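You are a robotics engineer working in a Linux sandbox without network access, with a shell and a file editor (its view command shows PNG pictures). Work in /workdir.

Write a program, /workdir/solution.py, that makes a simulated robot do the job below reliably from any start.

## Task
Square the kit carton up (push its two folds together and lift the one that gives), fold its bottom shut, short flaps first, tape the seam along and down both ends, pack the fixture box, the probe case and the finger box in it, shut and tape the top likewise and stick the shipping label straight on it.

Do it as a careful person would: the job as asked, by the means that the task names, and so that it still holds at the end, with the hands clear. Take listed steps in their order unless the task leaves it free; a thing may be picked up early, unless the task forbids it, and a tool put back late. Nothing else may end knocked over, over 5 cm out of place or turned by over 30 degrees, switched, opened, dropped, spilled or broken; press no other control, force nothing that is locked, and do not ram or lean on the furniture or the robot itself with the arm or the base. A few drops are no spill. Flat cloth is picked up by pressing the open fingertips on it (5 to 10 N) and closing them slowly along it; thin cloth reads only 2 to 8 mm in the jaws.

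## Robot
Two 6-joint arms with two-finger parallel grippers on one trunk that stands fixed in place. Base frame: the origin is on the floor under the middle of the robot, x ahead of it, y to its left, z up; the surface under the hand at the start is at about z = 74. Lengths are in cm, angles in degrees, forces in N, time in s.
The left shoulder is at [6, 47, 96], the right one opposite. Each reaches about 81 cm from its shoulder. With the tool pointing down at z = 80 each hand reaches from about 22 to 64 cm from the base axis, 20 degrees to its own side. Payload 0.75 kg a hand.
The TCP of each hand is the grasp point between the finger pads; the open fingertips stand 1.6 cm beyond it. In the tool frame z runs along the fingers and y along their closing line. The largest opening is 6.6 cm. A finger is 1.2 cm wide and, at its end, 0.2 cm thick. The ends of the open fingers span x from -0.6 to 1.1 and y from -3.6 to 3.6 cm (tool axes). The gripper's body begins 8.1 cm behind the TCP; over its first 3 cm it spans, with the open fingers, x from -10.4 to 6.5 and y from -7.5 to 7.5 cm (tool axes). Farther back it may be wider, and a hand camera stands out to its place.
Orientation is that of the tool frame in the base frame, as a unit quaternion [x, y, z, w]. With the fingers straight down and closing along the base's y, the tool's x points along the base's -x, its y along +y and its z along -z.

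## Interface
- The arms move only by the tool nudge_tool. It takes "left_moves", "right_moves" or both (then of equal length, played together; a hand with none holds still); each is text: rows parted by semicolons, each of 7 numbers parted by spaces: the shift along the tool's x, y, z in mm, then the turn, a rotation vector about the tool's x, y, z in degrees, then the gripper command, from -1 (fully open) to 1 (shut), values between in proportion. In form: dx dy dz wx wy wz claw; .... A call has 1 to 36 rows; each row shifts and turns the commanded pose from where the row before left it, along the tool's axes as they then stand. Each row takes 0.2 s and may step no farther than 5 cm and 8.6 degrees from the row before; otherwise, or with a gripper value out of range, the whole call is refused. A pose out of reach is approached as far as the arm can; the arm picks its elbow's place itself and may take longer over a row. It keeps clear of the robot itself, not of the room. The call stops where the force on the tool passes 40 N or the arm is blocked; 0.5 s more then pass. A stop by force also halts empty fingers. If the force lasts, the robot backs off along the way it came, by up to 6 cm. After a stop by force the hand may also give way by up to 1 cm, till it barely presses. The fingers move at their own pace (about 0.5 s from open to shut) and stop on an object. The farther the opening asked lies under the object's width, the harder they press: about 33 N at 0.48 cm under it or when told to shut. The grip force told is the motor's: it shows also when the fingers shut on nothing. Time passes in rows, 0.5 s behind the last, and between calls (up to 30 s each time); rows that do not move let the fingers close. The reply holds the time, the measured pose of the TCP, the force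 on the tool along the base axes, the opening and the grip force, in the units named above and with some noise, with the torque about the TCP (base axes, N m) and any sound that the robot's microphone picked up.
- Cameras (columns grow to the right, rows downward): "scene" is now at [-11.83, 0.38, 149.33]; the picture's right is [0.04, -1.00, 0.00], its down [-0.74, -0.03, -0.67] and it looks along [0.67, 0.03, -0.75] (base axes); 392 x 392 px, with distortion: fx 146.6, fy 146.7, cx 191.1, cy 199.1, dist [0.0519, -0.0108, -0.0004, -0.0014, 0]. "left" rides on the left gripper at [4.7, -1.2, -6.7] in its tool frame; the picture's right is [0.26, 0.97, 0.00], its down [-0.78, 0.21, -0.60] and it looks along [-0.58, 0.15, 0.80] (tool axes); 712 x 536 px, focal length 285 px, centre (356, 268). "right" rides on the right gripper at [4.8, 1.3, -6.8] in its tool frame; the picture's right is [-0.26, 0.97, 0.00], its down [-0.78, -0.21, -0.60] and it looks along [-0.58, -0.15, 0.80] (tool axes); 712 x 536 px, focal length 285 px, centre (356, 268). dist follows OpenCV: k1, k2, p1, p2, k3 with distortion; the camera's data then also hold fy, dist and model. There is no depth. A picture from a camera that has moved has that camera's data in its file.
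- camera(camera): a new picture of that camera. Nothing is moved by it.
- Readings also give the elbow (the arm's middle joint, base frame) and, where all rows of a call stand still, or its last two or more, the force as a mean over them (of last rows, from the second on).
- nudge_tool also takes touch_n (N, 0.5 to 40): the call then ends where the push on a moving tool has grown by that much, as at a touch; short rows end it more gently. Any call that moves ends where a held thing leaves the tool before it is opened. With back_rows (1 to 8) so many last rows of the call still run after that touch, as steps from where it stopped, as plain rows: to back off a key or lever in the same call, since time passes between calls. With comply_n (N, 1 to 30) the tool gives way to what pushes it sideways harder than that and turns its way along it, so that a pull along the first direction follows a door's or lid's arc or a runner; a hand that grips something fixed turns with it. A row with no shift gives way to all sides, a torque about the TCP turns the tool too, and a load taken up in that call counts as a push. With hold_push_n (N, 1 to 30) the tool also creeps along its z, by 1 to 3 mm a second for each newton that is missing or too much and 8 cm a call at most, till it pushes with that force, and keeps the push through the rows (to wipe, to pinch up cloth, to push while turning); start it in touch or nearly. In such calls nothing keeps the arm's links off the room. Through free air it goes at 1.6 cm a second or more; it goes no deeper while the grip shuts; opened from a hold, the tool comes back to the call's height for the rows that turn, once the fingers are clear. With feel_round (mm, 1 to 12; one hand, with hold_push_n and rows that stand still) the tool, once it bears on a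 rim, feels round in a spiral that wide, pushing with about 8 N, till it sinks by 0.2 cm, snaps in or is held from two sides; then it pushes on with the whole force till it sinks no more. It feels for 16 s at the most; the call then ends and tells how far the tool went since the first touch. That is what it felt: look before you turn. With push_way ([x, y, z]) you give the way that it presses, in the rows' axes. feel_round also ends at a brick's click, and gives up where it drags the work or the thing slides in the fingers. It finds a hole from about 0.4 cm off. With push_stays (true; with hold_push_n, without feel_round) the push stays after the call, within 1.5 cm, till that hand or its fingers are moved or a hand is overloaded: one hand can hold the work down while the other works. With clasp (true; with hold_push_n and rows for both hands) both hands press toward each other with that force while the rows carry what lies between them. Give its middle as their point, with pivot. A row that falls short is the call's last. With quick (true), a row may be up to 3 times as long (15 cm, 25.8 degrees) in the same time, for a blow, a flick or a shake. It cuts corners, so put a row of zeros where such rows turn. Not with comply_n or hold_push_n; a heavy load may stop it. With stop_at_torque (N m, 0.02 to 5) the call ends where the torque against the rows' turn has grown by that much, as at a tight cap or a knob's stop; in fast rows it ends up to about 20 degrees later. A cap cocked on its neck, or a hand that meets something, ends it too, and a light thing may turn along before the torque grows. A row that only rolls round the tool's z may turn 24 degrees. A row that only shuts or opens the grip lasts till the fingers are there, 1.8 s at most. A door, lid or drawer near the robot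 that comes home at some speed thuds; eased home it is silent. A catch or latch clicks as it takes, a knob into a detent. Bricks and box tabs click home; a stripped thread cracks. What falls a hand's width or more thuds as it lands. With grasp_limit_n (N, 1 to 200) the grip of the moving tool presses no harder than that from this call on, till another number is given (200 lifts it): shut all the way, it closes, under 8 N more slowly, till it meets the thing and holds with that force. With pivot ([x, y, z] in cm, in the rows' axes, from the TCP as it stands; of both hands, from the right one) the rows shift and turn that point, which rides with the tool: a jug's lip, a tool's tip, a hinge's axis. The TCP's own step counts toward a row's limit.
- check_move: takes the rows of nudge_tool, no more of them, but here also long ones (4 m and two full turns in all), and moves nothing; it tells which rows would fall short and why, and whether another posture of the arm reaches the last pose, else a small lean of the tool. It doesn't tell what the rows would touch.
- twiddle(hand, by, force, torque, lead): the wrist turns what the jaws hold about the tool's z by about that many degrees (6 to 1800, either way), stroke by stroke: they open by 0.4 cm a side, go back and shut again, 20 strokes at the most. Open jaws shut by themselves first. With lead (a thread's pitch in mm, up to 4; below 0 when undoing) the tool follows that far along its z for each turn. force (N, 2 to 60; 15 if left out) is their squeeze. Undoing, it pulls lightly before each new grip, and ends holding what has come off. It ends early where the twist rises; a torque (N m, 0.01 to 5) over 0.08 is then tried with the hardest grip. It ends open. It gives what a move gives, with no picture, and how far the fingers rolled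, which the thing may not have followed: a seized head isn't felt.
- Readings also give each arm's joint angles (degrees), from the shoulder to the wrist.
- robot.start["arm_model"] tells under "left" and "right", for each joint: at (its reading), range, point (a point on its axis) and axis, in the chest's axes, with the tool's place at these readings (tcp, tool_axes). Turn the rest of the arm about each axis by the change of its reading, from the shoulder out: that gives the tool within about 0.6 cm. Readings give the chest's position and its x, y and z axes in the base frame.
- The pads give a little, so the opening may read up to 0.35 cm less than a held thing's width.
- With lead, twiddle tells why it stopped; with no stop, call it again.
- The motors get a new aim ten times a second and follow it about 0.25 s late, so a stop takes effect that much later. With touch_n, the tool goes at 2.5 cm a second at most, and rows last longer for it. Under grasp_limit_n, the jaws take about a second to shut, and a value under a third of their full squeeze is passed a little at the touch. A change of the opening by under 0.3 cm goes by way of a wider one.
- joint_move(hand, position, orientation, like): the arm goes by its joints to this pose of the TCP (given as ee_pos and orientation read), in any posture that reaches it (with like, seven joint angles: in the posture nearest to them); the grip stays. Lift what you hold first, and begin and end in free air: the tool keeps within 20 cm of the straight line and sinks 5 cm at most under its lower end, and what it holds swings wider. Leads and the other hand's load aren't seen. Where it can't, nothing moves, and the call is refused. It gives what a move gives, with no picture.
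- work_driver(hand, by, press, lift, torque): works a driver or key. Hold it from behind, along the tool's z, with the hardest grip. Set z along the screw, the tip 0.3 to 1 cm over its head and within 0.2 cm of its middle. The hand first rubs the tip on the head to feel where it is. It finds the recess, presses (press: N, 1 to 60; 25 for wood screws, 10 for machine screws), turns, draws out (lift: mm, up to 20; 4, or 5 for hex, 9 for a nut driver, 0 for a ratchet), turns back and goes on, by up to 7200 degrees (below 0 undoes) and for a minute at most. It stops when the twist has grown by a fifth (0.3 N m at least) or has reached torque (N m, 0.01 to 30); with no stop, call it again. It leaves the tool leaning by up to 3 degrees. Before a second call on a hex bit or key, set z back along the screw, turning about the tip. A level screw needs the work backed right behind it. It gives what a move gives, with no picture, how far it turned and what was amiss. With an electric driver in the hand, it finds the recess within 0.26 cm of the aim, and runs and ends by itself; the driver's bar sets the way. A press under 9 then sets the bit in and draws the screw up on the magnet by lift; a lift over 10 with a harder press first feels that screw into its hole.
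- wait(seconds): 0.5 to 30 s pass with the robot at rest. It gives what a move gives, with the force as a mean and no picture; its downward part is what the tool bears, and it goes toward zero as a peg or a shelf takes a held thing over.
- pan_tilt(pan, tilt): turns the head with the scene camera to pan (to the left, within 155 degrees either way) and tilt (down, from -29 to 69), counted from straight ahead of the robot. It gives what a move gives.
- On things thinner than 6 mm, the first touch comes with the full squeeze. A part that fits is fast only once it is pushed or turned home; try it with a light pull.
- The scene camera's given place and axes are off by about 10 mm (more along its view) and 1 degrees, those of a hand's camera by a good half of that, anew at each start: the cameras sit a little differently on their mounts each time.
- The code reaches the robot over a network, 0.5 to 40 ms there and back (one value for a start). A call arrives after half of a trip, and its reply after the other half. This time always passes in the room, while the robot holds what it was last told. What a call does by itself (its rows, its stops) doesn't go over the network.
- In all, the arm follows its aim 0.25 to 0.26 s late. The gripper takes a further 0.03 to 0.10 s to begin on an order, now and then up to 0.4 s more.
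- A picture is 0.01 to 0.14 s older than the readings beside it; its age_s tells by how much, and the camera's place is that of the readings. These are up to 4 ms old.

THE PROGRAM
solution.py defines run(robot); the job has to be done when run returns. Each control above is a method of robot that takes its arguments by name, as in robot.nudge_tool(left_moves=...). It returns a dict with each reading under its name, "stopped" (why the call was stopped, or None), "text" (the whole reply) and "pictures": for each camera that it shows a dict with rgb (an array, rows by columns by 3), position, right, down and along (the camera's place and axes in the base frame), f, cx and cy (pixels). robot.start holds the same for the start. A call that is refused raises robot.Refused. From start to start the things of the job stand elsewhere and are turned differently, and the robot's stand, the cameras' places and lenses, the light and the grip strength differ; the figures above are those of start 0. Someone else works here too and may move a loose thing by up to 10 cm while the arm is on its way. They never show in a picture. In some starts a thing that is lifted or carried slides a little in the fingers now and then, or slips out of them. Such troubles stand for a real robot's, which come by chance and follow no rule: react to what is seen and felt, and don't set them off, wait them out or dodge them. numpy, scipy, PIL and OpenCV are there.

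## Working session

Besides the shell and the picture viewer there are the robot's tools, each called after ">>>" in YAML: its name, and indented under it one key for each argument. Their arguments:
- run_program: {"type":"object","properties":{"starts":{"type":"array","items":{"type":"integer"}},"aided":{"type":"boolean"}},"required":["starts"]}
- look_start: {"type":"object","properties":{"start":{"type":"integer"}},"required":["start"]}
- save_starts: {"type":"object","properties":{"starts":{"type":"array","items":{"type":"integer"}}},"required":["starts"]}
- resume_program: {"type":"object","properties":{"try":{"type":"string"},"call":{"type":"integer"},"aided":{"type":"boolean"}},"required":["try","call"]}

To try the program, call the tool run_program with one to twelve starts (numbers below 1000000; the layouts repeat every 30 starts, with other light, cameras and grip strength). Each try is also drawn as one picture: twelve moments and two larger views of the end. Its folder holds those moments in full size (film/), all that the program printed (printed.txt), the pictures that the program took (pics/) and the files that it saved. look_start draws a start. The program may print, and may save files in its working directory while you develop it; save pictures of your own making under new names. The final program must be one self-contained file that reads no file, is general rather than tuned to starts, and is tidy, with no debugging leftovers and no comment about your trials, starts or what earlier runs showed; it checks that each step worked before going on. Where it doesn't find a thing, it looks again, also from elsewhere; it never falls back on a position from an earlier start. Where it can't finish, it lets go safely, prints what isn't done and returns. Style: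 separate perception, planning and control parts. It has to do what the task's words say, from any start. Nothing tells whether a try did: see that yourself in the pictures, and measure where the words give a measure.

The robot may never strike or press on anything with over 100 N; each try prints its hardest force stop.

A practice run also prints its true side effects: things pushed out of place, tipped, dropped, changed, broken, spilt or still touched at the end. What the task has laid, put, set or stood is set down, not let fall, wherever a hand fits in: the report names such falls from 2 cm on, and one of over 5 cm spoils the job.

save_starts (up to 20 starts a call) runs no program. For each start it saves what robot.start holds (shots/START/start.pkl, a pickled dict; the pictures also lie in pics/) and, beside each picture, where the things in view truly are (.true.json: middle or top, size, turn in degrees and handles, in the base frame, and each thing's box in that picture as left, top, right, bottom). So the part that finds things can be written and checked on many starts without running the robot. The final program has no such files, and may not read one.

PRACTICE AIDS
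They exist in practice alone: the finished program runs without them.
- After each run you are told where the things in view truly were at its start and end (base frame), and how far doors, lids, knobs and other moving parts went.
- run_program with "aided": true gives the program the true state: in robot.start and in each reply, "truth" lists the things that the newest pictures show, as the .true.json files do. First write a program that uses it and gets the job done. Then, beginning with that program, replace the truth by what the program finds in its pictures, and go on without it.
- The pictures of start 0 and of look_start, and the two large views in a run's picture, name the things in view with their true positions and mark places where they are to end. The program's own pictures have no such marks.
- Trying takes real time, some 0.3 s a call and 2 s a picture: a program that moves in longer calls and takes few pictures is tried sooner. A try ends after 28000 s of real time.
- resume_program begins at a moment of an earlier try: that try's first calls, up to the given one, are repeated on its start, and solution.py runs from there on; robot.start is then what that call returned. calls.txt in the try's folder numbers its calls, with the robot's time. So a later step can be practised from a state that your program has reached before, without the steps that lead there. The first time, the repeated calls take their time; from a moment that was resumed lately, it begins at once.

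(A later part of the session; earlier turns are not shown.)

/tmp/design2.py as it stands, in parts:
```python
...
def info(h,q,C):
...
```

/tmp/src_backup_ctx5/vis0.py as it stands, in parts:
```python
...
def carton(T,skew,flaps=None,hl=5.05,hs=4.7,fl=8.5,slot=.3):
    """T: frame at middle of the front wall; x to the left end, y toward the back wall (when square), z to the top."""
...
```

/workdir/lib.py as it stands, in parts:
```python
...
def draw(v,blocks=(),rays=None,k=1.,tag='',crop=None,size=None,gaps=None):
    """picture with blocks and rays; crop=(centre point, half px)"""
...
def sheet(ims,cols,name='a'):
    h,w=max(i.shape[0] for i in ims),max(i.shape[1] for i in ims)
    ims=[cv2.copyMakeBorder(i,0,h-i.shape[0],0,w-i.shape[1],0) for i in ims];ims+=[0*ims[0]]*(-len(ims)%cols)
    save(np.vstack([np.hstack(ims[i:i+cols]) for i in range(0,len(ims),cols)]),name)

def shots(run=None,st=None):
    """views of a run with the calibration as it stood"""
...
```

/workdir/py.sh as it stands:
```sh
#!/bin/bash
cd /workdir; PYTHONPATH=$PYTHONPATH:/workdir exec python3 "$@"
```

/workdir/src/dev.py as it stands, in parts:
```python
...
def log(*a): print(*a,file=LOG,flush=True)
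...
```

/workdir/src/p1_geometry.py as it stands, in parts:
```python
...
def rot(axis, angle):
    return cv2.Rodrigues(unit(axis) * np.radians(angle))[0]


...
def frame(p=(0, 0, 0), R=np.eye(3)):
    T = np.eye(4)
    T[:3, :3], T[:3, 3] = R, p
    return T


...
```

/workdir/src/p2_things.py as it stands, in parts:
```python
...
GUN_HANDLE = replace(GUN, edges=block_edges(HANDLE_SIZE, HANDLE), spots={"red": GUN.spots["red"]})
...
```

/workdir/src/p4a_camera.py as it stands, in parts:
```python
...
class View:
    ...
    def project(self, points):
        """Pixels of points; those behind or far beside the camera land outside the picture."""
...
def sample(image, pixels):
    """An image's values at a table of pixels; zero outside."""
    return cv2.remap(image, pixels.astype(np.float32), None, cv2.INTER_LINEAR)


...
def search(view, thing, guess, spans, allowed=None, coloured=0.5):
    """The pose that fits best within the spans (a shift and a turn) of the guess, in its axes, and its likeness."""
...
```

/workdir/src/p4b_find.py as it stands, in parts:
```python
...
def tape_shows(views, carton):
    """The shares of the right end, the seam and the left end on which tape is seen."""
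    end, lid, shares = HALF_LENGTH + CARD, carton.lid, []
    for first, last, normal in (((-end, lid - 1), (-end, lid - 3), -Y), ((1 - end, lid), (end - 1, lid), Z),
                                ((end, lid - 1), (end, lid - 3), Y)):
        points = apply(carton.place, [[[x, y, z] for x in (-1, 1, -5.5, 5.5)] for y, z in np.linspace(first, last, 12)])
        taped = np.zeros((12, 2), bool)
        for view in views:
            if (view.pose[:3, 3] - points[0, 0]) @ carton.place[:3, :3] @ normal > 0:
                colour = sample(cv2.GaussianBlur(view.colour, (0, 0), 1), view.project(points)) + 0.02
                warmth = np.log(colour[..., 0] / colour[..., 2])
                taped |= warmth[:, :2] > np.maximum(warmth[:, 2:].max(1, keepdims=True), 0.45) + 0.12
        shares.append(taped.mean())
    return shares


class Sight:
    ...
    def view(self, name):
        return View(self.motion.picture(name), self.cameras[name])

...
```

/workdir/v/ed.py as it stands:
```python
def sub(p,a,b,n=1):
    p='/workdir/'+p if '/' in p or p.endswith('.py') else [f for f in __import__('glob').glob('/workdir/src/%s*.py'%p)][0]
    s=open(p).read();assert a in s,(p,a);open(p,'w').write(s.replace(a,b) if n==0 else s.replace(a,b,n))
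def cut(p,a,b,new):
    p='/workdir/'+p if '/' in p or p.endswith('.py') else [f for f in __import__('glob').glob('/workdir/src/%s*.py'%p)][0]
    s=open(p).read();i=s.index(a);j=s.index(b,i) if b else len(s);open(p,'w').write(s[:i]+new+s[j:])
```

```bash
cd /workdir; cat > e.py <<'E'
from ed import *
sub('p4b','''                colour = sample(cv2.GaussianBlur(view.colour, (0, 0), 1), view.project(points)) + 0.02
                warmth = np.log(colour[..., 0] / colour[..., 2])
                taped |= warmth[:, :2] > np.maximum(warmth[:, 2:].max(1, keepdims=True), 0.45) + 0.12
''','''                red, green, blue = np.log(sample(cv2.GaussianBlur(view.colour, (0, 0), 1), view.project(points)) + 0.02).T
                taped |= outdoes(np.maximum(red - blue, 0.45), 0.12) | outdoes(red - green, 0.02) & outdoes(2 * red - green, 0.1)
''')
sub('p4b','''    """The shares of the right end, the seam and the left end on which tape is seen."""
''','''    """The shares of the right end, the seam and the left end that show tape: warmer than card, or redder and with a sheen."""
    def outdoes(values, by):
        return values[:2] > values[2:].max(0) + by
''')
sub('p4b','np.zeros((12, 2), bool)','np.zeros((2, 12), bool)')
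E
PYTHONPATH=v python3 e.py; cat > t1.py <<'E'
from lib import *
for run in sorted(glob.glob('runs/081_*'))+sorted(glob.glob('runs/074_*')):
    V=shots(run)
    idx=[i for i,v in enumerate(V[:-3]) if v.info['by'][-1]=='seal']
    print(run,*[(V[i].n,np.round(tape_shows(V[i:i+3],V[i+3].carton),2).tolist()) for i in idx])
    neg=[i for i,v in enumerate(V[:-3]) if v.info['by']==['shut_short_flaps','locate_carton'] or v.info['by']==['locate_carton','<listcomp>'] and v.camera.arm.name=='left']
    print('   other',*[(V[i].n,np.round(tape_shows(V[i:i+2],V[i+2].carton),1)[::2].tolist()) for i in neg if V[i+2].carton.turns in (1,3,2,4)][:9])
E
./py.sh t1.py
```

```text
runs/081_start1 (202, [1.0, 1.0, 1.0]) (650, [1.0, 1.0, 1.0])
   other (126, [0.0, 0.0]) (127, [0.0, 0.0]) (574, [0.0, 0.0]) (575, [0.0, 0.0])
runs/081_start14 (197, [1.0, 1.0, 1.0]) (554, [1.0, 1.0, 1.0])
   other (124, [0.0, 0.0]) (125, [0.0, 0.0]) (474, [0.0, 0.0]) (475, [0.0, 0.0])
runs/081_start25 (200, [1.0, 1.0, 1.0]) (546, [1.0, 1.0, 0.88]) (633, [1.0, 1.0, 0.92]) (732, [1.0, 1.0, 0.92]) (835, [1.0, 1.0, 0.96])
   other (120, [0.0, 0.0]) (121, [0.0, 0.0]) (473, [0.0, 0.0]) (474, [0.0, 0.0])
runs/081_start3 (194, [1.0, 1.0, 1.0]) (545, [1.0, 1.0, 1.0])
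   other (114, [0.0, 0.0]) (115, [0.0, 0.0]) (468, [0.0, 0.0]) (469, [0.0, 0.0])
runs/074_start0 (176, [1.0, 1.0, 1.0]) (535, [1.0, 1.0, 1.0])
   other (109, [0.0, 0.0]) (110, [0.0, 0.0]) (462, [0.0, 0.0]) (463, [0.0, 0.0])Traceback (most recent call last):
  File "/workdir/t1.py", line 3, in <module>
    V=shots(run)
  File "/workdir/lib.py", line 66, in shots
    for p in pickle.load(open(run+'/pics.pkl','rb')):
                         ~~~~^^^^^^^^^^^^^^^^^^^^^^
FileNotFoundError: [Errno 2] No such file or directory: 'runs/074_start12/pics.pkl'
```

```bash
cd /workdir; grep -n "STEP 10" -A32 runs/081_start1/log.txt | cut -c1-190; grep -h "see .* hand" runs/081_start*/log.txt | awk '{print $3,$4,$5,$6}' | grep -v gun | sort | head -70 | column -c 200
```

```text
58:STEP 10 pack the fixture box call 422 t=720
59-  #436 see fixture box scene 0.85 [30.7 26.2 76.2] -83 t0 | ([30.1, 26.3, 76.2], 98.0, 0)
60-  #441 see fixture box hand 0.81 [31.1 26.1 76.2] -83 t0 | ([30.1, 26.3, 76.2], 98.0, 0)
61-  #446 see fixture box hand 0.39 [31.5 23.3 76.2] -81 t0 | ([30.1, 26.3, 76.2], 98.0, 0)
62-FAIL the fixture box has been moved
63-     #446 l p[31.2 26.6 86.6] e[ 0.1 0. -0.1] 0d F[-4 2 -1] w6.6 r p[ 30.6 -30.1 101.8] e[ 0.4 -0.1 0.1] 1d F[-1 -1 -1] w6.6 | bb=90 bt=-14 fb=90 lb=90 lw=88 [36.  -2.4 79.2]
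64-  #460 fit 2 1.00 (36.7 -2.4) -3.9 t3 sh88 [90 89 92 92] [-15 -15 2 -2] | bb=90 bt=-14 ft=-14 lb=90 lw=88 rb=90 [36.  -2.4 79.2]
65:STEP 10 pack the fixture box call 460 t=764
66-  #471 see fixture box scene 0.85 [30.7 26.2 76.2] -84 t0 | ([30.1, 26.3, 76.2], 98.0, 0)
67-  #476 see fixture box hand 0.81 [31.1 26.1 76.2] -83 t0 | ([30.1, 26.3, 76.2], 98.0, 0)
68-  #481 see fixture box hand 0.40 [31.5 23.3 76.2] -82 t0 | ([30.1, 26.3, 76.2], 98.0, 0)
69-FAIL the fixture box has been moved
70-     #481 l p[31.1 26.6 86.7] e[ 0. -0. 0.1] 0d F[ 4 -3 -1] w6.6 r p[ 30.1 -30.2 101.7] e[-0.1 -0.1 -0. ] 0d F[1 1 1] w6.6 | bb=90 bt=-14 fb=90 lb=90 lw=88 [36.  -2.4 79.2]
71-  #494 fit 2 1.00 (36.7 -2.4) -4.1 t3 sh88 [90 89 92 92] [-15 -15 1 -2] | bb=90 bt=-14 ft=-14 lb=90 lw=88 rb=90 [36.  -2.4 79.2]
72:STEP 10 pack the fixture box call 494 t=806
73-  #509 see fixture box scene 0.85 [30.7 26.2 76.2] -84 t0 | ([30.1, 26.3, 76.2], 98.0, 0)
74-  #513 see fixture box hand 0.81 [31.1 26.2 76.2] -83 t0 | ([30.1, 26.3, 76.2], 98.0, 0)
75-  #521 see fixture box hand 0.49 [31.1 26.2 76.2] -83 t0 | ([30.1, 26.3, 76.2], 98.0, 0)
76-  #531 fit 1 0.84 scene [-0.13 -0.27]
77-  #546 fit 2 1.00 (36.7 -2.5) -4.1 t3 sh88 [90 89 92 92] [-15 -15 2 -1] | bb=90 bt=-14 ft=-14 lb=90 lw=88 rb=90 [36.  -2.4 79.2]
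78-  inside fixture box 0.78 [ 2.4 -0.3  6.5] -1 | true (array([ 2.6, -0.4,  6.2]), 180.0, 3)
79-STEP 11 fold the top's short flaps call 555 t=881
80-  #563 fit 1 1.00 scene [-0.13 -0.12]
81-  #575 fit 2 0.91 (37.4 -10.5) 47.9 t3 sh88 [90 89 92 92] [-15 -16 92 92] | bb=90 bt=-14 fb=90 ft=-14 lb=90 lt=90 lw=88 rb=90 rt=91 [ 36.8 -10.4  79.2]
82-STEP 12 shut and tape the top call 575 t=919
83-  #583 fit 1 0.90 scene [-0.41  0.11]
84-   AUDIT #584 right margin 2 at [ 49.  12. 125. -37.   2.  37.] step 8
85-   AUDIT #587 right margin 2 at [ 49.  12. 125. -37.   2.  37.] step 16
86-  #592 fit 1 0.80 (37.9 -9.8) 47.0 t3 sh87 [90 89 92 92] [91 90 92 92] | bb=90 bt=90 fb=90 ft=90 lt=90 lw=88 rb=90 rt=91 [37.4 -9.7 79.2]
87-  #598 see tape gun scene 0.61 [ 60.1 -39.1  76.9] 0 t0 | ([60.1, -38.5, 76.9], 0.0, 0)
88-  #603 see tape gun hand 0.67 [ 60.4 -38.9  76.9] -1 t0 | ([60.1, -38.5, 76.9], 0.0, 0)
89-  #608 see tape gun hand 0.71 [ 60.9 -39.   76.9] -1 t0 | ([60.1, -38.5, 76.9], 0.0, 0)
90-  held [-0.38  0.   -0.26] [0.   2.19 0.  ]
91-  #621 see tape gun hand 0.77 [ 54.7 -25.1 106.6] 126 t92 | ([55.1, -25.2, 101.7], 125.0, 92)
92-  CK t call 621 grip 20.6
93-   #624 ! heard: rip
94-   #625 ! heard: rip, rip
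95-   #627 ! heard: rip, rip, rip, rip
96-   AUDIT #629 left margin 9 at [ 60.  24. 103.  18.   9. -20.] step 40
97-   #631 ! heard: rip, rip, rip
98-   #633 ! heard: rip
99-   #634 ! heard: rip
100-   #635 ! heard: snap, rip, snap, rip
101-   #637 ! heard: snap
102-  #656 fit 2 0.94 (38.0 -9.8) 48.0 t3 sh88 [90 89 92 92] [91 89 92 92] | bt=90 ft=90 lt=90 lw=88 rt=91 [37.5 -9.7 79.2]
103-  tape [1. 1. 1.]
104-STEP 13 set the carton straight call 656 t=1095bash: column: command not found
```

```bash
cd /workdir; cat src/p7_pack.py
```

```text
# ======================================================================================
# Planning: packing and labelling
# ======================================================================================

LABEL_OFFSET = -4.2  # from the seam


class Berth:
    """Where a box goes in the carton, by which hand, and how that hand leans to keep clear of the flaps."""

    def __init__(self, box, hand, x, level, heading, dip, lean, play):
        self.box, self.hand, self.level = box, hand, level
        self.play = play  # how far it may lie toward an end before it is in a short flap's way
        width, height = box.size[1:]
        self.grip = tip_at([0, 0, max(0.8, height - 2.4) - height / 2], pointing(0, dip))
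        self.rest = frame([x, 0, level + height / 2], rot(Z, heading))
        self.entry = frame([x, 0, level + width / 2 * abs(sin(lean))], rot(Y, lean) @ rot(Z, heading)) @ frame(height / 2 * Z)

    def hand_pose(self, carton, grasp, box):
        """The hand's pose that sets a box down here which it has gripped so. The jaws square a box as they lift it."""
        return carton.place @ self.entry @ frame(-(self.grip @ inv(grasp) @ box)[0, 3] * X) @ self.grip

    def has(self, pose):
        """Whether a box with that pose in the carton's frame lies in the berth."""
        x, y, z = abs(pose[:3, 3] - self.rest[:3, 3])
        return x < 1.2 and y < self.play and z < 0.45 and abs(pose[:3, 0] @ self.rest[:3, 0]) > cos(10)


BERTHS = [Berth(PROBE_CASE, "left", -2.9, FLOOR, -90, 80, 15, 0.7),
          Berth(FINGER_BOX, "right", 2.9, FLOOR, 90, 80, -15, 1.2),
          Berth(FIXTURE_BOX, "left", 2.4, FLOOR + FINGER_BOX.size[2], 0, 72, 0, 0.55)]


def clearance(pose, carton, hand=HAND_BODY):
    """How far the hand keeps from the walls and flaps of the open upright carton, be it inside or outside."""
    x, y, z = apply(inv(carton.place) @ pose, hand).T
    flare = -np.tan(np.radians(np.where(x < 0, *carton.upper[:2]))) * np.clip(z - carton.lid, 0, FLAP)
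    depth = np.minimum(HALF_WIDTH + flare - abs(x), HALF_LENGTH - abs(y))
    return np.maximum(depth if carton.holds(pose[:3, 3]) else -depth - CARD, z - RIM).min()


def ease(arm, pose, carton, obstacles, hand=HAND_BODY):
    """How easily a hand comes down to a pose between the carton and some blocks: up to 15, and under 0 if it can't."""
    gap = min((abs(apply(inv(place) @ pose, hand)) - halves).max(1).min() for place, halves in obstacles)
    room = 10 * min(gap, clearance(pose, carton, hand))
    reach = max(min(arm.margin(q), arm.margin(arm.inverse(shifted(pose, 7 * Z), q))) * (1 if q[4] > 0 else 0.3)
                for q in arm.postures(pose))
    return min(15, room, 2 * room, reach, 4 * reach)


def box_grasp(arm, berth, box, carton, obstacles):
    """The best pose from which to grip a box: from either end and, for reach or room, leaning, askew or off its middle."""
    off = berth.box.size[0] / 2 - 2.2
    choices = [(box @ frame(x * X, rot(Z, flip + skew) @ rot(X, lean)) @ berth.grip, abs(lean) / 3 + abs(skew) / 3 + 2 * abs(x))
               for flip in (0, 180) for lean in range(-24, 25, 8) for skew in (-24, -12, 0, 12, 24) for x in (-off, 0, off)]
    return max(choices, key=lambda choice: ease(arm, choice[0], carton, obstacles) - choice[1])[0]


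def tipping_pose(arm, berth, place, carton, obstacles):
    """The pose from which a box that is held on its side is let go, on its edge, to sink flat at a free place."""
    ends = apply(inv(berth.grip), [[x * berth.box.size[0], y, z] for x in (-0.5, 0.5) for y in (-2.5, 2.5) for z in (-2, 2)])
    return max((place @ frame(1.3 * Z, rot(Z, turn) @ rot(X, lean)) @ berth.grip for turn in range(0, 360, 30) for lean in (-48, 48)),
               key=lambda pose: ease(arm, pose, carton, obstacles, np.r_[HAND_BODY, ends]) - abs(arm.postures(pose)[0][3:]).sum() / 50)


def drag_box(m, berth, box, carton, obstacles):
    """Presses the shut fingers on a box that lies too near a wall of the carton, and draws it away from there."""
    arm, outward = m.arms[berth.hand], (box[:3, 3] - carton.place[:3, 3]) * [1, 1, 0]
    way = -0.7 * outward if carton.holds(box[:3, 3]) else 5 * unit(outward)
    top = box[:3, 3] + berth.box.size[2] / 2 * Z + 0.5 * unit(way)
    press = max((tip_at(top, carton.place[:3, :3] @ rot(Z, heading) @ rot(X, lean) @ pointing(0, dip))
                 for heading in range(0, 360, 45) for lean in (0, -16, 16, -32, 32) for dip in (80, 95, 65, 110)),
                key=lambda pose: ease(arm, pose, carton, obstacles, SHUT_HAND))
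    m.set_opening(arm, 0)
    m.travel(RIM + 5.5, **{arm.name: [shifted(press, 3 * Z), press]})
    m.go(arm, [(press, -4 * Z), (shifted(press, way), 3 * unit(way) - 4 * Z), shifted(press, way + 3 * Z)], step=0.4)


def pick_box(m, berth, grasp, ready):
    """Grips a box. Tells whether it is held by its width, and not, as when it lies on its side, by its height."""
    arm, (_, width, height) = m.arms[berth.hand], berth.box.size
    m.set_opening(arm, OPEN_WIDTH)
    m.travel(RIM + 5.5, **{arm.name: [shifted(grasp, 9 * Z), grasp]})
    ready()
    m.go(arm, shifted(grasp, 4 * Z), step=1.5)
    m.go(arm, grasp, step=0.7)
    m.grip(arm, 0)
    m.go(arm, shifted(grasp, 2 * Z), step=1)
    if not height - 0.6 < arm.width < width + 0.8:
        raise Failure(f"the {berth.box.name} isn't in the jaws")
    return arm.width > (width + height) / 2


def set_box_down(m, berth, down, ready=lambda: None):
    """Carries the box in the hand over the carton's rim, sets it down with the hand at a pose, and lets it go."""
    arm = m.arms[berth.hand]
    m.go(arm, shifted(arm.goal, 3 * Z), step=1.5)
    m.travel(RIM + 5.5, **{arm.name: [arm.raised(down, TABLE + RIM + 5.5), down]})
    ready()
    m.go(arm, shifted(down, 2.5 * Z), step=2)
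    m.settle(arm)
    m.go(arm, down, step=0.5, rest=1)
    if arm.width < 1:
        raise Failure(f"the {berth.box.name} has slipped out")
    m.grip(arm, arm.width + 1)
    m.go(arm, down @ frame(-4 * Z), step=1)


def label_pinch(label, back=0.0, up=0.0):
    """The hand's pose at the label's free end, the jaws over and under it."""
    return label @ tip_at([1.2 - LABEL.size[0] / 2 - back, 0, up], pointing(0, 22, -90))


def pinch_label(m, label):
    arm = m.left
    m.set_opening(arm, 2.5)
    m.travel(12, left=[label_pinch(label, 5, 1), label_pinch(label)])
    m.go(arm, label_pinch(label, 2.5), step=1)
    m.settle(arm, within=0.1)
    m.go(arm, label_pinch(label), step=0.7)
    m.settle(arm)
    m.grip(arm, 0)


def peel_label(m, label):
    m.go(m.left, [label_pinch(label, *way) for way in ((1.4, 0.3), (3.4, 1), (6.4, 2), (10.4, 3), (12.4, 8))], step=0.7)


def lay_label(m, carton):
    """Lowers the label's hanging end on the near flap, lays the rest down and draws the finger out from under it."""
    def at(y, z):
        return carton.place @ tip_at([LABEL_OFFSET, y, carton.lid + z], pointing(-90, 22, -90))
    arm = m.left
    m.travel(carton.lid + 12, left=[at(2.5, 8), at(4.2, 0.6)])
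    m.go(arm, at(2.5, 6.5), step=1)
    m.settle(arm, within=0.1)
    m.go(arm, [at(2.6, 5.1), at(3.3, 3.9), at(3.9, 2.1), at(4.2, 0.6)], step=0.5)
    m.grip(arm, 1.0)
    m.go(arm, [at(5.2, 1), at(6.5, 1), at(8, 1.1), at(10, 3)], step=0.4)
    m.go(arm, [at(12, 8), at(12, 12) @ frame(R=rot(Z, 80))], step=1.5)


def rub_label(m, carton, label):
    """The left hand holds the carton while the right one strokes the label from its middle to both ends."""
    def finger(x, up=0.0):
        point = apply(label, [x, 0, 0])
        return (tip_at([*point[:2], TABLE + carton.lid + up], carton.place[:3, :3] @ pointing(90, 70), HEEL), -6 * Z * (up == 0))
    hold = carton.place @ tip_at([5.5, 9, carton.lid], pointing(-110, 45), HEEL)
    m.set_opening(m.left, 0)
    m.set_opening(m.right, 3.5)
    m.travel(carton.lid + 10, left=[shifted(hold, 3 * Z), hold], right=[finger(0, 3), finger(5), finger(-5)])
    m.go(m.left, (hold, -14 * Z), step=0.6)
    for end in (5.2, -5.2):
        m.go(m.right, [finger(0, 1.5), finger(0), finger(end), finger(end, 1.5)], step=0.6)
    m.move(shifted(hold, 5 * Z), finger(-5, 5), step=1.5)
```

```bash
cd /workdir; cat > t1.py <<'E'
from lib import *
V=shots('runs/081_start1');by={v.n:v for v in V}
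ims=[]
pose=frame([31.1,26.1,76.2],rot(Z,-83))
for n in (446,481,521):
    v=by[n];ims.append(draw(v,[(pose,FIXTURE_BOX.size/2)],k=.6,tag=n))
sheet(ims,3)
E
./py.sh t1.py; cat src/p2_things.py | sed -n 75,151p
```

```text
        walls = [(across, Y), (-across, -Y), (HALF_LENGTH * Y, -unit(across)), (-HALF_LENGTH * Y, unit(across))]
        blocks = []
        for k, (middle, along) in enumerate(walls):
            half, hinge = (HALF_LENGTH, LONG_HINGE) if k < 2 else (HALF_WIDTH, SHORT_HINGE)
            out = np.array([along[1], -along[0], 0])
            wall = body @ frame(middle + CARD / 2 * out, np.array([out, along, Z]).T)
            blocks.append((wall, (CARD / 2, half, hinge)))
            for end, angles in ((-1, self.bottom), (1, self.top)):
                flap = wall @ frame(end * hinge * Z, rot(Y, -end * angles[k])) @ frame(end * FLAP / 2 * Z)
                blocks.append((flap, (CARD / 2, half - CARD, FLAP / 2)))
        return blocks

    def holds(self, points):
        """Whether points lie over the standing carton's footprint."""
        return (abs(apply(inv(self.place), points)[..., :2]) < (HALF_WIDTH, HALF_LENGTH)).all(-1)

    def spares(self, points):
        return ~self.holds(points)


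def block_edges(size, middle):
    """Each edge as its two ends, short of the corners, and the normals of the two faces that meet there."""
    ends = [middle + (SIDE_A + SIDE_B + end * np.cross(SIDE_A, SIDE_B)) * size / 2 for end in (-0.85, 0.85)]
    return np.stack([*ends, SIDE_A, SIDE_B], 1)


def ring(middle, radius, first=0):
    return np.add(middle, [[radius * cos(angle), radius * sin(angle), 0] for angle in range(first, first + 360, 30)])


def rim_edges(middle, radius):
    """The edges of a drum that is as wide as the tape."""
    return np.concatenate([np.stack([ring(middle + HALF_TAPE * face, radius, -10), ring(middle + HALF_TAPE * face, radius, 10),
                                     ring(0, 1), np.tile(face, (12, 1))], 1) for face in (Z, -Z)])


@dataclass(frozen=True, eq=False)
class Thing:
    """A loose thing as the cameras know it."""

    name: str
    size: np.ndarray
    height: float  # of its frame, when it is at rest
    edges: np.ndarray
    spots: dict  # for each of its colours, points that have it
    blocks: list  # the room that it takes up: middles and half sizes
    period: float = 180.0  # the turn after which it looks the same
    toppled: "Thing" = None  # a box as it looks when it lies on its side


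def plain_box(name, size, colour, above=0.0):
    size = np.array(size, float)
    spots = size * [[x, y, 0.5] for x in (-0.38, -0.13, 0.13, 0.38) for y in (-0.35, 0, 0.35)]
    return Thing(name, size, TABLE + above + size[2] / 2, block_edges(size, 0), {colour: spots}, [(0 * size, size / 2)])


def loose_box(name, size, colour):
    return replace(plain_box(name, size, colour), toppled=plain_box(name, np.take(size, [0, 2, 1]), colour))


def drum_edges(origin=0):
    return np.concatenate([rim_edges(ROLL - origin, ROLL_RADIUS), rim_edges(ROLLER - origin, ROLLER_RADIUS)])


PROBE_CASE = loose_box("probe case", (10.5, 4.2, 2.8), "orange")
FINGER_BOX = loose_box("finger box", (8, 5, 3.4), "white")
FIXTURE_BOX = loose_box("fixture box", (9.5, 5.5, 4.5), "blue")
LABEL = replace(plain_box("shipping label", (11.4, 7.6, 0), "white", 7.5), blocks=[((2.6, 0, -3.75), (5.9, 6, 3.75))])
GUN = Thing("tape gun", HANDLE_SIZE, TABLE + 2.9, np.concatenate([block_edges(HANDLE_SIZE, HANDLE), drum_edges()]),
            {"red": np.linspace(HANDLE - 4 * X, HANDLE + 6 * X, 11), "amber": ring(ROLL + 1.7 * Z, 4.7)},
            [(HANDLE, HANDLE_SIZE / 2), (ROLL, (5, 5, 2.9))], 360)
GUN_HANDLE = replace(GUN, edges=block_edges(HANDLE_SIZE, HANDLE), spots={"red": GUN.spots["red"]})
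HELD_GUN = replace(GUN, edges=drum_edges(GUN_HOLD), spots={  # its drums from the tape's side; its frame lies in the jaws
    "amber": [[x, y, z] for x, y in ((1, -3.9), (3.6, -4.5), (6.2, -3.9), (13.3, -6), (14.1, -6.3))
              for z in (-1.8, 0, 1.8)] - GUN_HOLD})
```

View /workdir/v/a.png

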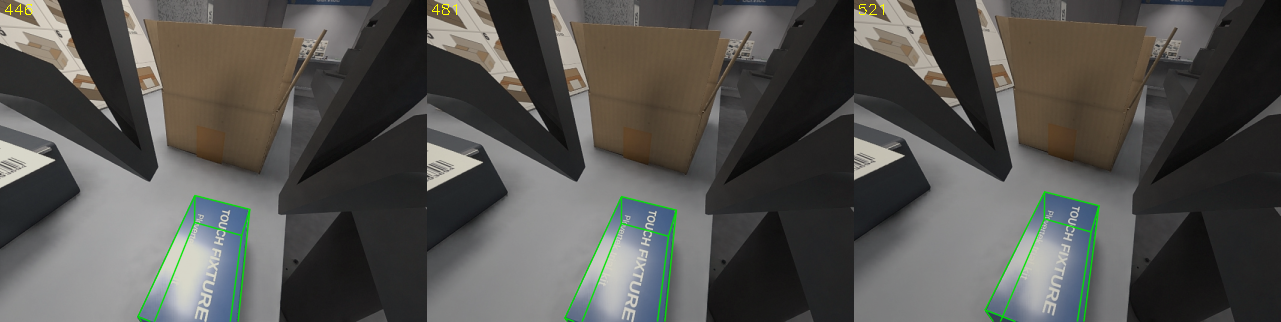

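```bash
cd /workdir; cat > t1.py <<'E'
from lib import *
import re
TH={t.name:t for t in (PROBE_CASE,FINGER_BOX,FIXTURE_BOX,GUN_HANDLE)}
def test(view,thing,pose,col=.25):
    return [search(view, thing, pose, [s, s, 0, 0, 0, 4*s], coloured=col)[1] for s in (0.7, 2.5)]
for run in sorted(glob.glob('runs/081_*'))+['runs/074_start0','runs/074_start7']:
    V=shots(run);L=[re.match(r'\s+#(\d+) see (\w+ \w+) hand \S+ \[(.*?)\] (\S+) t',l) for l in open(run+'/log.txt')];L=[m for m in L if m]
    for v in V:
        if 'confirm' in v.info['by'][-1:]:
            m=[m for m in L if int(m[1])<v.n][-1];th=TH[m[2]];pose=frame(list(map(float,m[3].split())),rot(Z,float(m[4])))
            o=[test(v,th,pose@frame(d)) for d in ([0,0,0],[2,0,0],[-2,0,0],[0,2,0],[0,-2,0],[-4,0,0],[4,0,0],[0,5,0])]
            print(run[5:],v.n,th.name[:4],' '.join('%2d/%2d'%(100*a,100*b) for a,b in o))
E
./py.sh t1.py
```

```text
081_start1 160 tape 71/71 61/71 60/71 41/71 41/71 60/60 62/71  0/46
081_start1 328 prob 56/56 45/56 48/56 39/55 44/55 46/43 37/56  3/45
081_start1 390 fing 64/64 41/64 35/64 33/64 35/64 33/38 34/41 20/32
081_start1 446 fixt 45/45 45/45 42/45 33/45 22/44 32/45 37/44 11/35
081_start1 481 fixt 46/45 45/45 43/44 32/45 24/45 32/42 40/45 11/34
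081_start1 521 fixt 49/44 45/44 39/49 30/44 24/44 32/39 39/44 14/34
081_start1 608 tape 71/70 62/70 60/70 33/70 41/70 59/61 59/70  0/42
081_start14 156 tape 72/72 65/72 59/72 37/72 41/72 58/59 59/65  0/42
081_start14 309 prob 56/56 52/56 47/55 40/55 38/55 40/46 47/51  5/38
081_start14 368 fing 62/61 37/61 43/61 39/61 37/61 34/43 33/37  7/37
081_start14 421 fixt 40/39 41/39 35/40 34/39 24/40 29/32 38/40 15/35
081_start14 513 tape 74/73 65/73 60/73 36/74 40/74 59/60 63/65  0/47
081_start25 150 tape 69/69 66/69 56/69 42/69 44/69 55/57 57/66  0/45
081_start25 318 prob 56/56 54/55 51/55 45/56 35/56 35/52 49/54  6/40
081_start25 366 fing 57/57 48/57 42/57 33/56 41/56 37/55 44/55 15/26
081_start25 421 fixt 52/51 40/52 42/45 29/51 30/51 45/44 33/38 27/38
081_start25 505 tape 72/72 64/72 64/72 38/72 40/72 63/64 58/72  0/42
081_start25 594 tape 71/71 65/71 65/71 38/71 43/71 63/64 58/71  0/42
081_start25 688 tape 72/71 65/71 65/71 37/71 46/71 63/64 57/72  0/43
081_start25 791 tape 71/71 63/71 65/71 38/71 37/71 60/64 61/71  0/48
081_start25 885 tape 72/72 63/72 65/72 37/72 44/72 61/65 61/71  0/42
081_start3 150 tape 75/75 67/75 66/75 39/75 41/75 65/65 67/74  0/45
081_start3 308 prob 54/54 47/54 47/54 44/54 33/54 33/48 41/46  4/38
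081_start3 360 fing 60/59 50/58 44/58 37/58 44/58 41/44 44/49 14/40
081_start3 422 fixt 45/43 44/43 41/44 18/43 25/43 21/36 35/43 24/25
081_start3 500 tape 75/75 62/74 70/75 26/75 43/75 70/70 64/75  0/48
074_start0 137 tape 70/69 60/69 61/69 49/69 40/69 61/63 57/67  0/43
074_start0 279 prob 51/52 52/52 48/53 37/52 36/52 39/52 43/52  0/34
074_start0 330 prob 60/58 54/60 53/60 42/60 46/60 47/51 55/55 12/42
074_start0 375 fing 65/65 50/65 45/65 35/65 44/65 41/44 45/56 15/33
074_start0 420 fixt 61/60 44/60 31/60 43/60 30/60 34/36 42/44 24/42
074_start0 492 tape 70/70 67/70 63/70 46/70 39/70 62/62 59/67  0/42
074_start7 153 tape 72/71 64/71 62/71 34/71 41/71 54/61 62/71  0/43
074_start7 301 prob 62/62 56/62 50/62 46/61 43/61 41/50 55/56  6/46
074_start7 352 fing 58/58 45/57 44/57 34/57 43/57 38/55 37/45 15/43
074_start7 410 fixt 60/59 47/59 35/59 40/60 33/60 40/40 41/48 25/36
074_start7 493 tape 73/72 67/73 62/73 40/72 40/72 61/65 61/72  0/43
```

```bash
cd /workdir; sed -i 's/for s in (0.7, 2.5)\]/for s in (0.7, 4)]/; s/\[s, s, 0, 0, 0, 4\*s\]/[s, s, 0, 0, 0, 3*s]/' t1.py; ./py.sh t1.py | grep -v "25 [5-8].. tape"
```

```text
081_start1 160 tape 71/70 62/70 60/70 41/70 41/70 59/69 62/70  0/71
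081_start1 328 prob 56/55 46/55 48/55 45/55 44/55 45/55 37/55  0/54
081_start1 390 fing 64/63 41/63 38/63 32/63 35/63 33/63 35/63 18/63
081_start1 446 fixt 45/45 45/45 42/45 33/45 17/45 32/44 37/45 11/44
081_start1 481 fixt 46/45 45/45 43/45 32/45 24/45 32/45 40/45 11/45
081_start1 521 fixt 49/43 45/43 39/43 30/43 22/43 32/42 39/43 14/44
081_start1 608 tape 71/70 62/70 60/70 37/70 41/70 59/70 59/70  0/42
081_start14 156 tape 72/71 64/71 59/71 36/71 41/71 58/71 61/71  0/42
081_start14 309 prob 56/53 52/53 47/55 39/53 38/53 37/53 47/53  1/55
081_start14 368 fing 62/60 37/61 43/60 39/60 37/60 37/60 33/61  7/61
081_start14 421 fixt 40/41 41/41 35/41 34/41 24/41 26/38 38/41 14/37
081_start14 513 tape 74/74 66/74 60/74 35/74 40/74 59/73 63/74  0/47
081_start25 150 tape 69/69 66/69 57/69 43/69 43/69 55/69 57/69  0/41
081_start25 318 prob 56/56 54/56 51/56 45/56 35/56 36/56 49/56  1/50
081_start25 366 fing 57/56 48/56 42/56 33/56 41/56 37/56 42/56 17/56
081_start25 421 fixt 52/44 40/52 42/44 29/44 30/44 45/44 32/52 26/41
081_start3 150 tape 75/73 68/73 66/73 34/73 41/74 65/73 67/73  0/46
081_start3 308 prob 54/47 47/47 47/46 44/47 26/47 33/53 40/46  2/53
081_start3 360 fing 60/58 50/58 44/58 37/58 44/58 41/58 44/58 14/58
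081_start3 422 fixt 45/42 43/42 41/44 19/42 25/42 21/44 35/42 23/43
081_start3 500 tape 75/73 62/73 68/73 41/73 41/73 70/73 64/73  0/47
074_start0 137 tape 70/69 66/69 61/69 36/69 38/69 61/69 57/69  0/43
074_start0 279 prob 51/52 52/52 48/52 37/52 36/52 39/50 43/52  0/44
074_start0 330 prob 60/59 54/59 53/59 40/59 46/59 47/59 55/59  7/58
074_start0 375 fing 65/64 50/64 45/64 35/64 44/64 41/64 45/64 15/64
074_start0 420 fixt 61/59 44/59 30/59 43/59 31/59 34/59 42/59 22/60
074_start0 492 tape 70/68 67/68 63/68 47/68 40/68 62/68 59/68  0/46
074_start7 153 tape 72/70 64/70 62/70 42/70 42/70 54/71 62/70  0/42
074_start7 301 prob 62/62 56/62 50/62 45/62 35/62 41/62 55/62  2/61
074_start7 352 fing 58/56 45/56 42/56 31/56 43/56 38/56 37/56 15/56
074_start7 410 fixt 60/59 47/59 35/59 41/59 33/59 40/59 41/59 25/59
074_start7 493 tape 73/71 67/71 62/71 40/71 43/71 61/72 61/71  0/43
```

```bash
cd /workdir; tail -qn1 runs/081_*/log.txt; ls -ld --time-style=full-iso runs/081_* | awk '{print $7,$9}'; cat src/p0_head.py; sed -n 1,300p src/p3_control.py
```

```text
calls 742 t 1244.7 cpu 85
calls 652 t 1126.7 cpu 69
calls 939 t 1692.3 cpu 104
calls 627 t 1096.6 cpu 66
08:39:47.281146176 runs/081_start1
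08:36:50.525139716 runs/081_start14
08:54:15.461177907 runs/081_start25
08:36:29.901138962 runs/081_start3
"""Erects, packs, tapes and labels the kit carton.

Parts: geometry, the things' measures, control, perception, planning.
"""
from dataclasses import dataclass, replace

import cv2
import numpy as np
from scipy.optimize import least_squares
from scipy.spatial.transform import Rotation

# ======================================================================================
# Control: the arms' model and the motion commands
# ======================================================================================

JOINTS = [0, 1, 3, 4, 5, 6]
STIFFNESS = np.array([86, 200, 160, 49, 49, 45])  # N m per radian
FRICTION = np.array([0.35, 0.6, 0.6, 0.23, 0.22, 0.4])  # degrees that a moving joint trails
SAG = np.array([0, 0.16, 0.15, 0.8, 0.5, 0])  # degrees per N m of the arm's own weight
OPEN_WIDTH = 6.6
REACH = 58.5  # from shoulder to wrist, with the elbow still bent
HAND_BODY = np.array([[x, y, z] for xs, ys, zs in (  # points on the open hand: its rail, two cameras and fingers
    ((-3, 0, 3), (-7.5, -3.7, 0, 3.7, 7.5), (-8, -11)), ((-10.4, -6), (-2.2, 2.2), (-9, -13.5)),
    ((6.5,), (-1.5, 1.5), (-7, -9.5)), ((-3.3, 2.8), (-5.6, 5.6), (-6,)), ((-1.7, 1.5), (-4.4, 4.4), (-2,)),
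    ((0,), (-3.6, 3.6), (1.6,))) for x in xs for y in ys for z in zs])
SHUT_HAND = HAND_BODY - OPEN_WIDTH / 2 * np.sign(HAND_BODY) * (HAND_BODY[:, 2:] > -7) * Y


class Arm:
    """Kinematics, calibration and servo state of one arm. Its poses are true poses."""

    def __init__(self, name, start):
        model = start["arm_model"][name]
        chest = frame(start["chest position"], np.array(start["chest axes"]).T)
        self.name = name
        self.side = 1 if name == "left" else -1
        self.rest = np.array(model["at"])[JOINTS]
        self.limits = np.array(model["range"])[JOINTS]
        self.points = apply(chest, np.array(model["point"])[JOINTS])
        self.axes = np.array([chest[:3, :3] @ unit(model["axis"][j]) for j in JOINTS])
        self.tool = chest @ frame(model["tcp"], Rotation.from_matrix(np.array(model["tool_axes"]).T).as_matrix())
        upright, joints, _ = self.chain(np.zeros(6))
        self.shoulder, self.upper_arm = joints[1], joints[2] - joints[1]
        self.forearm, self.hand_length = joints[4, 2] - joints[2, 2], upright[2, 3] - joints[4, 2]
        self.offset = np.zeros(6)  # true joint angles less their readings
        self.lean = np.eye(4)  # how the whole arm stands off its given place
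        self.read(start)
        self.sent = self.reading  # the robot's commanded pose
        self.goal = self.pose
        self.goal_angles = self.angles
        self.push = np.zeros(3)  # force that the hand is to exert
        self.slack = np.zeros(6)  # way that each joint last moved
        self.trim = np.zeros(6)
        self.claw = -1.0
        self.unload()

    def read(self, reply):
        def get(key):
            return np.array(reply[f"{self.name}_{key}"])
        self.reading = frame(get("ee_pos"), Rotation.from_quat(get("orientation")).as_matrix())
        self.motors = get("joint angles")[JOINTS]
        self.force, self.width = get("force"), float(get("gripper_width"))

    @property
    def angles(self):
        return self.motors + self.offset

    @property
    def pose(self):
        return self.correction(self.motors) @ self.reading

    def off_goal(self, part=FINGERTIP):
        """How far a part of the hand stands off its goal."""
        return apply(self.pose, part) - apply(self.goal, part)

    def correction(self, motors):
        """The motion from a pose as read to the true pose."""
        return self.forward(motors + self.offset) @ inv(self.chain(motors)[0])

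    def chain(self, q):
        """Tool pose, and a point and the direction of each joint's axis, by the robot's own model."""
        T, points, axes = np.eye(4), np.empty((6, 3)), np.empty((6, 3))
        for j in range(6):
            points[j], axes[j] = apply(T, self.points[j]), T[:3, :3] @ self.axes[j]
            T = T @ about(self.points[j], self.axes[j], q[j] - self.rest[j])
        return T @ self.tool, points, axes

    def forward(self, q):
        return self.lean @ self.chain(q)[0]

    def postures(self, goal):
        """The two sets of joint angles, with the wrist bent either way, that bring the tool nearest to a pose."""
        goal = inv(self.lean) @ goal
        wrist = goal[:3, 3] - self.hand_length * goal[:3, 2] - self.shoulder
        swing, span = heading_of(wrist), np.linalg.norm(wrist)
        upper, fore = np.linalg.norm(self.upper_arm), self.forearm
        elbow = np.degrees(np.arccos(np.clip((span ** 2 - upper ** 2 - fore ** 2) / (2 * upper * fore), -1, 1)))
        pitch = np.degrees(np.arccos(wrist[2] / span)) - heading_of([upper + fore * cos(elbow), fore * sin(elbow)])
        crook = heading_of(self.upper_arm[[2, 0]])
        R = (rot(Z, swing) @ rot(Y, pitch + elbow)).T @ goal[:3, :3]
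        roll, bend = heading_of(R[:, 2]), np.degrees(np.arccos(np.clip(R[2, 2], -1, 1)))
        spin = heading_of((rot(Y, -bend) @ rot(Z, -roll) @ R)[:, 0])
        way = -self.side
        return [wrap(np.array([way * swing, pitch - crook, elbow + crook, way * roll + flip, bend * sign, way * spin + flip]))
                for flip, sign in ((0, 1), (180, -1))]

    def inverse(self, goal, q):
        """The joint angles for a pose that lie nearest to q."""
        return min((q + wrap(other - q) for other in self.postures(goal)), key=lambda other: abs(other - q).sum())

    def margin(self, q):
        """Degrees to the nearest joint limit, stretched elbow or straight wrist."""
        motors = q - self.offset
        return min(*(motors - self.limits[:, 0]), *(self.limits[:, 1] - motors), q[2] - 15, abs(q[4]))

    def lead(self, q, push):
        """How far the motors' aim must lie off q to bear weight and friction and exert the push."""
        T, points, axes = self.chain(q)

        def torques(point, force, last=5):
            return (np.cross(point - points, force) * axes).sum(1) / 100 * (np.arange(6) <= last)
        weight = (torques((points[1] + points[2]) / 2, 7.8 * Z, 1) + torques((points[2] + points[4]) / 2, 6.9 * Z, 2)
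                  + torques(apply(T, [-0.5, 0, -12]), 7.8 * Z))
        outer = torques(apply(T, self.contact), push) + torques(apply(T, self.load[1:]), self.load[0] * Z)
        return SAG * weight + np.degrees(outer / STIFFNESS) + FRICTION * self.slack + self.trim

    def aim(self, q, push):
        """The motors' aim for true angles q, kept within their range."""
        return np.clip(q - self.offset + self.lead(q, push), self.limits[:, 0] + 0.3, self.limits[:, 1] - 0.3)

    def row(self, goal, push):
        """Advances the goal and gives the row that commands it."""
        q = self.inverse(goal, self.goal_angles)
        self.slack = np.clip(self.slack + (q - self.goal_angles) / 0.15, -1, 1)
        self.goal, self.goal_angles, self.push = goal, q, push
        aim = self.chain(self.aim(q, push))[0]
        shift, turn = distance(self.sent, aim)
        step = inv(self.sent) @ between(self.sent, aim, min(1, 4.9 / (shift + 1e-9), 8.5 / (turn + 1e-9)))
        numbers = np.r_[10 * step[:3, 3], turn_of(step[:3, :3])].round(3)
        self.sent = self.sent @ twist(np.r_[numbers[:3] / 10, numbers[3:]])
        return " ".join(f"{v:.3f}" for v in [*numbers, self.claw])

    def posture_for(self, path):
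        """The joint angles at the start of a path from which it is followed most safely."""
        def merit(q):
            least = self.margin(q)
            start = q
            for A, B in zip(path, path[1:]):
                count = int(max(np.divide(distance(A, B), (3, 6)))) + 1
                for k in range(count):
                    q = self.inverse(between(A, B, (k + 1) / count), q)
                    least = min(least, self.margin(q))
            return min(least, 15) - 4 * (start[4] * self.goal_angles[4] < 0) - abs(start - self.goal_angles).max() / 50
        return max(self.postures(path[0]), key=merit)

    def raised(self, pose, height):
        """The pose lifted to at least that height, and drawn in if it would be out of reach there."""
        pose = shifted(pose, max(0, height - pose[2, 3]) * Z)
        wrist = pose[:3, 3] - self.hand_length * pose[:3, 2] - self.shoulder
        excess = np.linalg.norm(wrist[:2]) - np.sqrt(max(REACH ** 2 - wrist[2] ** 2, 0))
        return shifted(pose, -max(0, excess) * unit(wrist * [1, 1, 0]))

    def crossing(self, path, height):
        """A pose over the present one, and joint angles over a path's start, between which the hand keeps its height."""
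        for level in height + np.arange(0, 24, 3):
            up = self.raised(self.goal, level)
            start, end = self.inverse(up, self.goal_angles), self.posture_for([self.raised(path[0], level)] + path)
            if min(apply(self.forward(q), HAND_BODY)[:, 2].min() for q in np.linspace(start, end, 11)) > height - 4.5:
                break
        return up, end

    def swing_to(self, end):
        """A path that runs straight in the joints' angles."""
        start = self.goal_angles
        count = int(abs(end - start).max() / 2) + 1
        path = [self.forward(start + (end - start) * k / count) for k in range(count + 1)]
        kept = path[:1]
        for pose, after in zip(path[1:], path[2:]):
            if max(np.divide(distance(kept[-1], after), (3, 6))) > 1:
                kept.append(pose)
        return kept[1:] + path[-1:]

    def unload(self):
        self.contact = FINGERTIP  # where the push acts, in the tool frame
        self.load = np.zeros(4)  # weight of what is held, and where it acts in the tool frame

    def restart(self):
        """Takes up the place where a stopped call left the hand."""
        self.sent, self.goal, self.goal_angles = self.reading, self.pose, self.angles
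        self.push, self.slack, self.trim = np.zeros(3), np.zeros(6), np.zeros(6)


class Motion:
    """Moves the hands along paths of poses and keeps the readings up to date."""

    def __init__(self, robot):
        self.robot = robot
        self.arms = {name: Arm(name, robot.start) for name in HANDS}
        self.left, self.right = self.arms["left"], self.arms["right"]
        self.heard = []  # sounds since the list was last emptied

    def call(self, control, **arguments):
        try:
            reply = getattr(self.robot, control)(**arguments)
        except self.robot.Refused as refusal:
            raise Failure(f"the robot refused a move ({refusal})") from refusal
        for arm in self.arms.values():
            arm.read(reply)
        self.heard += [sound for line in reply["text"].splitlines() if line.startswith("heard:")
                       for sound in line[6:].replace(",", " ").split()]
        return reply

    def jump(self, arm, q):
        """Moves an arm by its joints, which also makes the robot's commanded pose known. Needs free air."""
        arm.slack, arm.trim = np.zeros(6), np.zeros(6)
        motors = arm.aim(q, np.zeros(3))
        aim = arm.chain(motors)[0]
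        self.call("joint_move", hand=arm.name, position=aim[:3, 3].tolist(), like=np.insert(motors, 2, 0).tolist(),
                  orientation=Rotation.from_matrix(aim[:3, :3]).as_quat().tolist())
        arm.sent, arm.goal, arm.goal_angles, arm.push = aim, arm.forward(q), q, np.zeros(3)

    def swing(self, **ends):
        """Moves arms straight in their joints' angles. Rows can't take a wrist through its straight position."""
        for name, end in ends.items():
            arm, start = self.arms[name], self.arms[name].goal_angles
            arm.trim = np.zeros(6)
            if start[4] * end[4] < 0:
                before, after = np.clip((abs(start[4]) + np.array([-15, 15])) / abs(end[4] - start[4]), 0, 1)
                self.go(arm, arm.swing_to(start + before * (end - start)))
                self.jump(arm, start + after * (end - start))
        self.move(**{name: self.arms[name].swing_to(end) for name, end in ends.items()})

    def travel(self, height, **paths):
        """Brings hands, up and over at that height above the table, to the starts of the paths that they follow next."""
        firsts, ups, ends = {}, {}, {}
        for name, path in paths.items():
            path = [w[0] if isinstance(w, tuple) else w for w in (path if isinstance(path, list) else [path])]
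            firsts[name], (ups[name], ends[name]) = path[0], self.arms[name].crossing(path, TABLE + height)
        self.move(**ups)
        self.swing(**ends)
        self.move(**firsts, step=2)
        self.settle(*(self.arms[name] for name in paths))

    def move(self, left=None, right=None, step=3.0, turn=6.0, rest=0, **options):
        """Plays the hands' paths together; fails if the robot stops on the way.

        A path is a waypoint or a list of them; a waypoint is a pose, or a pose and the force to exert there.
        """
        paths = {}
        for arm, path in ((self.left, left), (self.right, right)):
            if path is not None:
                path = path if isinstance(path, list) else [path]
                paths[arm] = [(arm.goal, arm.push)] + [w if isinstance(w, tuple) else (w, np.zeros(3)) for w in path]
        ticks = []
        for i in range(1, max(map(len, paths.values()))):
            legs = {arm: (path[min(i, len(path)) - 1], path[min(i, len(path) - 1)]) for arm, path in paths.items()}
            count = max(max(*np.divide(distance(A, B), (step, turn)), np.linalg.norm(np.subtract(f, g)) / 5)
                        for (A, f), (B, g) in legs.values())
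            for s in np.linspace(0, 1, max(1, int(np.ceil(count - 1e-6))) + 1)[1:]:
                ticks.append({arm: (between(A, B, s), (1 - s) * np.asarray(f) + s * np.asarray(g))
                              for arm, ((A, f), (B, g)) in legs.items()})
        ticks += ticks[-1:] * rest
        for first in range(0, len(ticks), 36):
            rows = {f"{arm.name}_moves": "; ".join(arm.row(*tick[arm]) for tick in ticks[first:first + 36])
                    for arm in paths}
            reply = self.call("nudge_tool", **rows, **options)
            if reply["stopped"]:
                for arm in paths:
                    arm.restart()
                raise Failure(f"a move was stopped ({reply['stopped']})")

    def go(self, arm, path, **options):
        self.move(**{arm.name: path}, **options)

    def play(self, *stages, **options):
        """Moves both hands through stages, each a pair of waypoints."""
        self.move(*map(list, zip(*stages)), **options)

    def set_opening(self, arm, width):
        """The opening that the fingers take with the hand's next move."""
        arm.claw = float(np.clip(1 - 2 * width / OPEN_WIDTH, -1, 1))

    def grip(self, arm, width, **options):
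        self.set_opening(arm, width)
        self.go(arm, (arm.goal, arm.push), rest=3, **options)

    def settle(self, *arms, within=0.2):
        """Trims out what the servo model misses, so that free hands stand at their goals."""
        for _ in range(4):
            off = [arm for arm in arms if max(np.divide(distance(arm.pose, arm.goal), (1, 5))) > within]
            if not off:
                return
            for arm in off:
                error = arm.goal_angles - arm.inverse(arm.pose, arm.goal_angles)
                way = np.sign(error) * (abs(error) > 0.1)
                arm.trim += np.where(way * arm.slack < 0, 0.5, 1.0) * np.clip(error, -3, 3) * abs(way)
                arm.slack = np.where(way != 0, way, arm.slack)
            self.move(**{arm.name: arm.goal for arm in off}, rest=1)

    def back_off(self, height):
        """Draws both hands back and up from whatever they touch, and makes their commanded poses known again."""
        self.move(**{name: shifted(arm.goal, 4 * Z - 1.5 * arm.goal[:3, 2]) for name, arm in self.arms.items()},
                  step=1, grasp_limit_n=200)
        self.move(**{name: arm.raised(arm.goal, TABLE + height) for name, arm in self.arms.items()}, step=2)
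        for arm in self.arms.values():
            self.jump(arm, arm.angles)

    def picture(self, camera):
        return self.robot.camera(camera=camera)["pictures"][camera]
```

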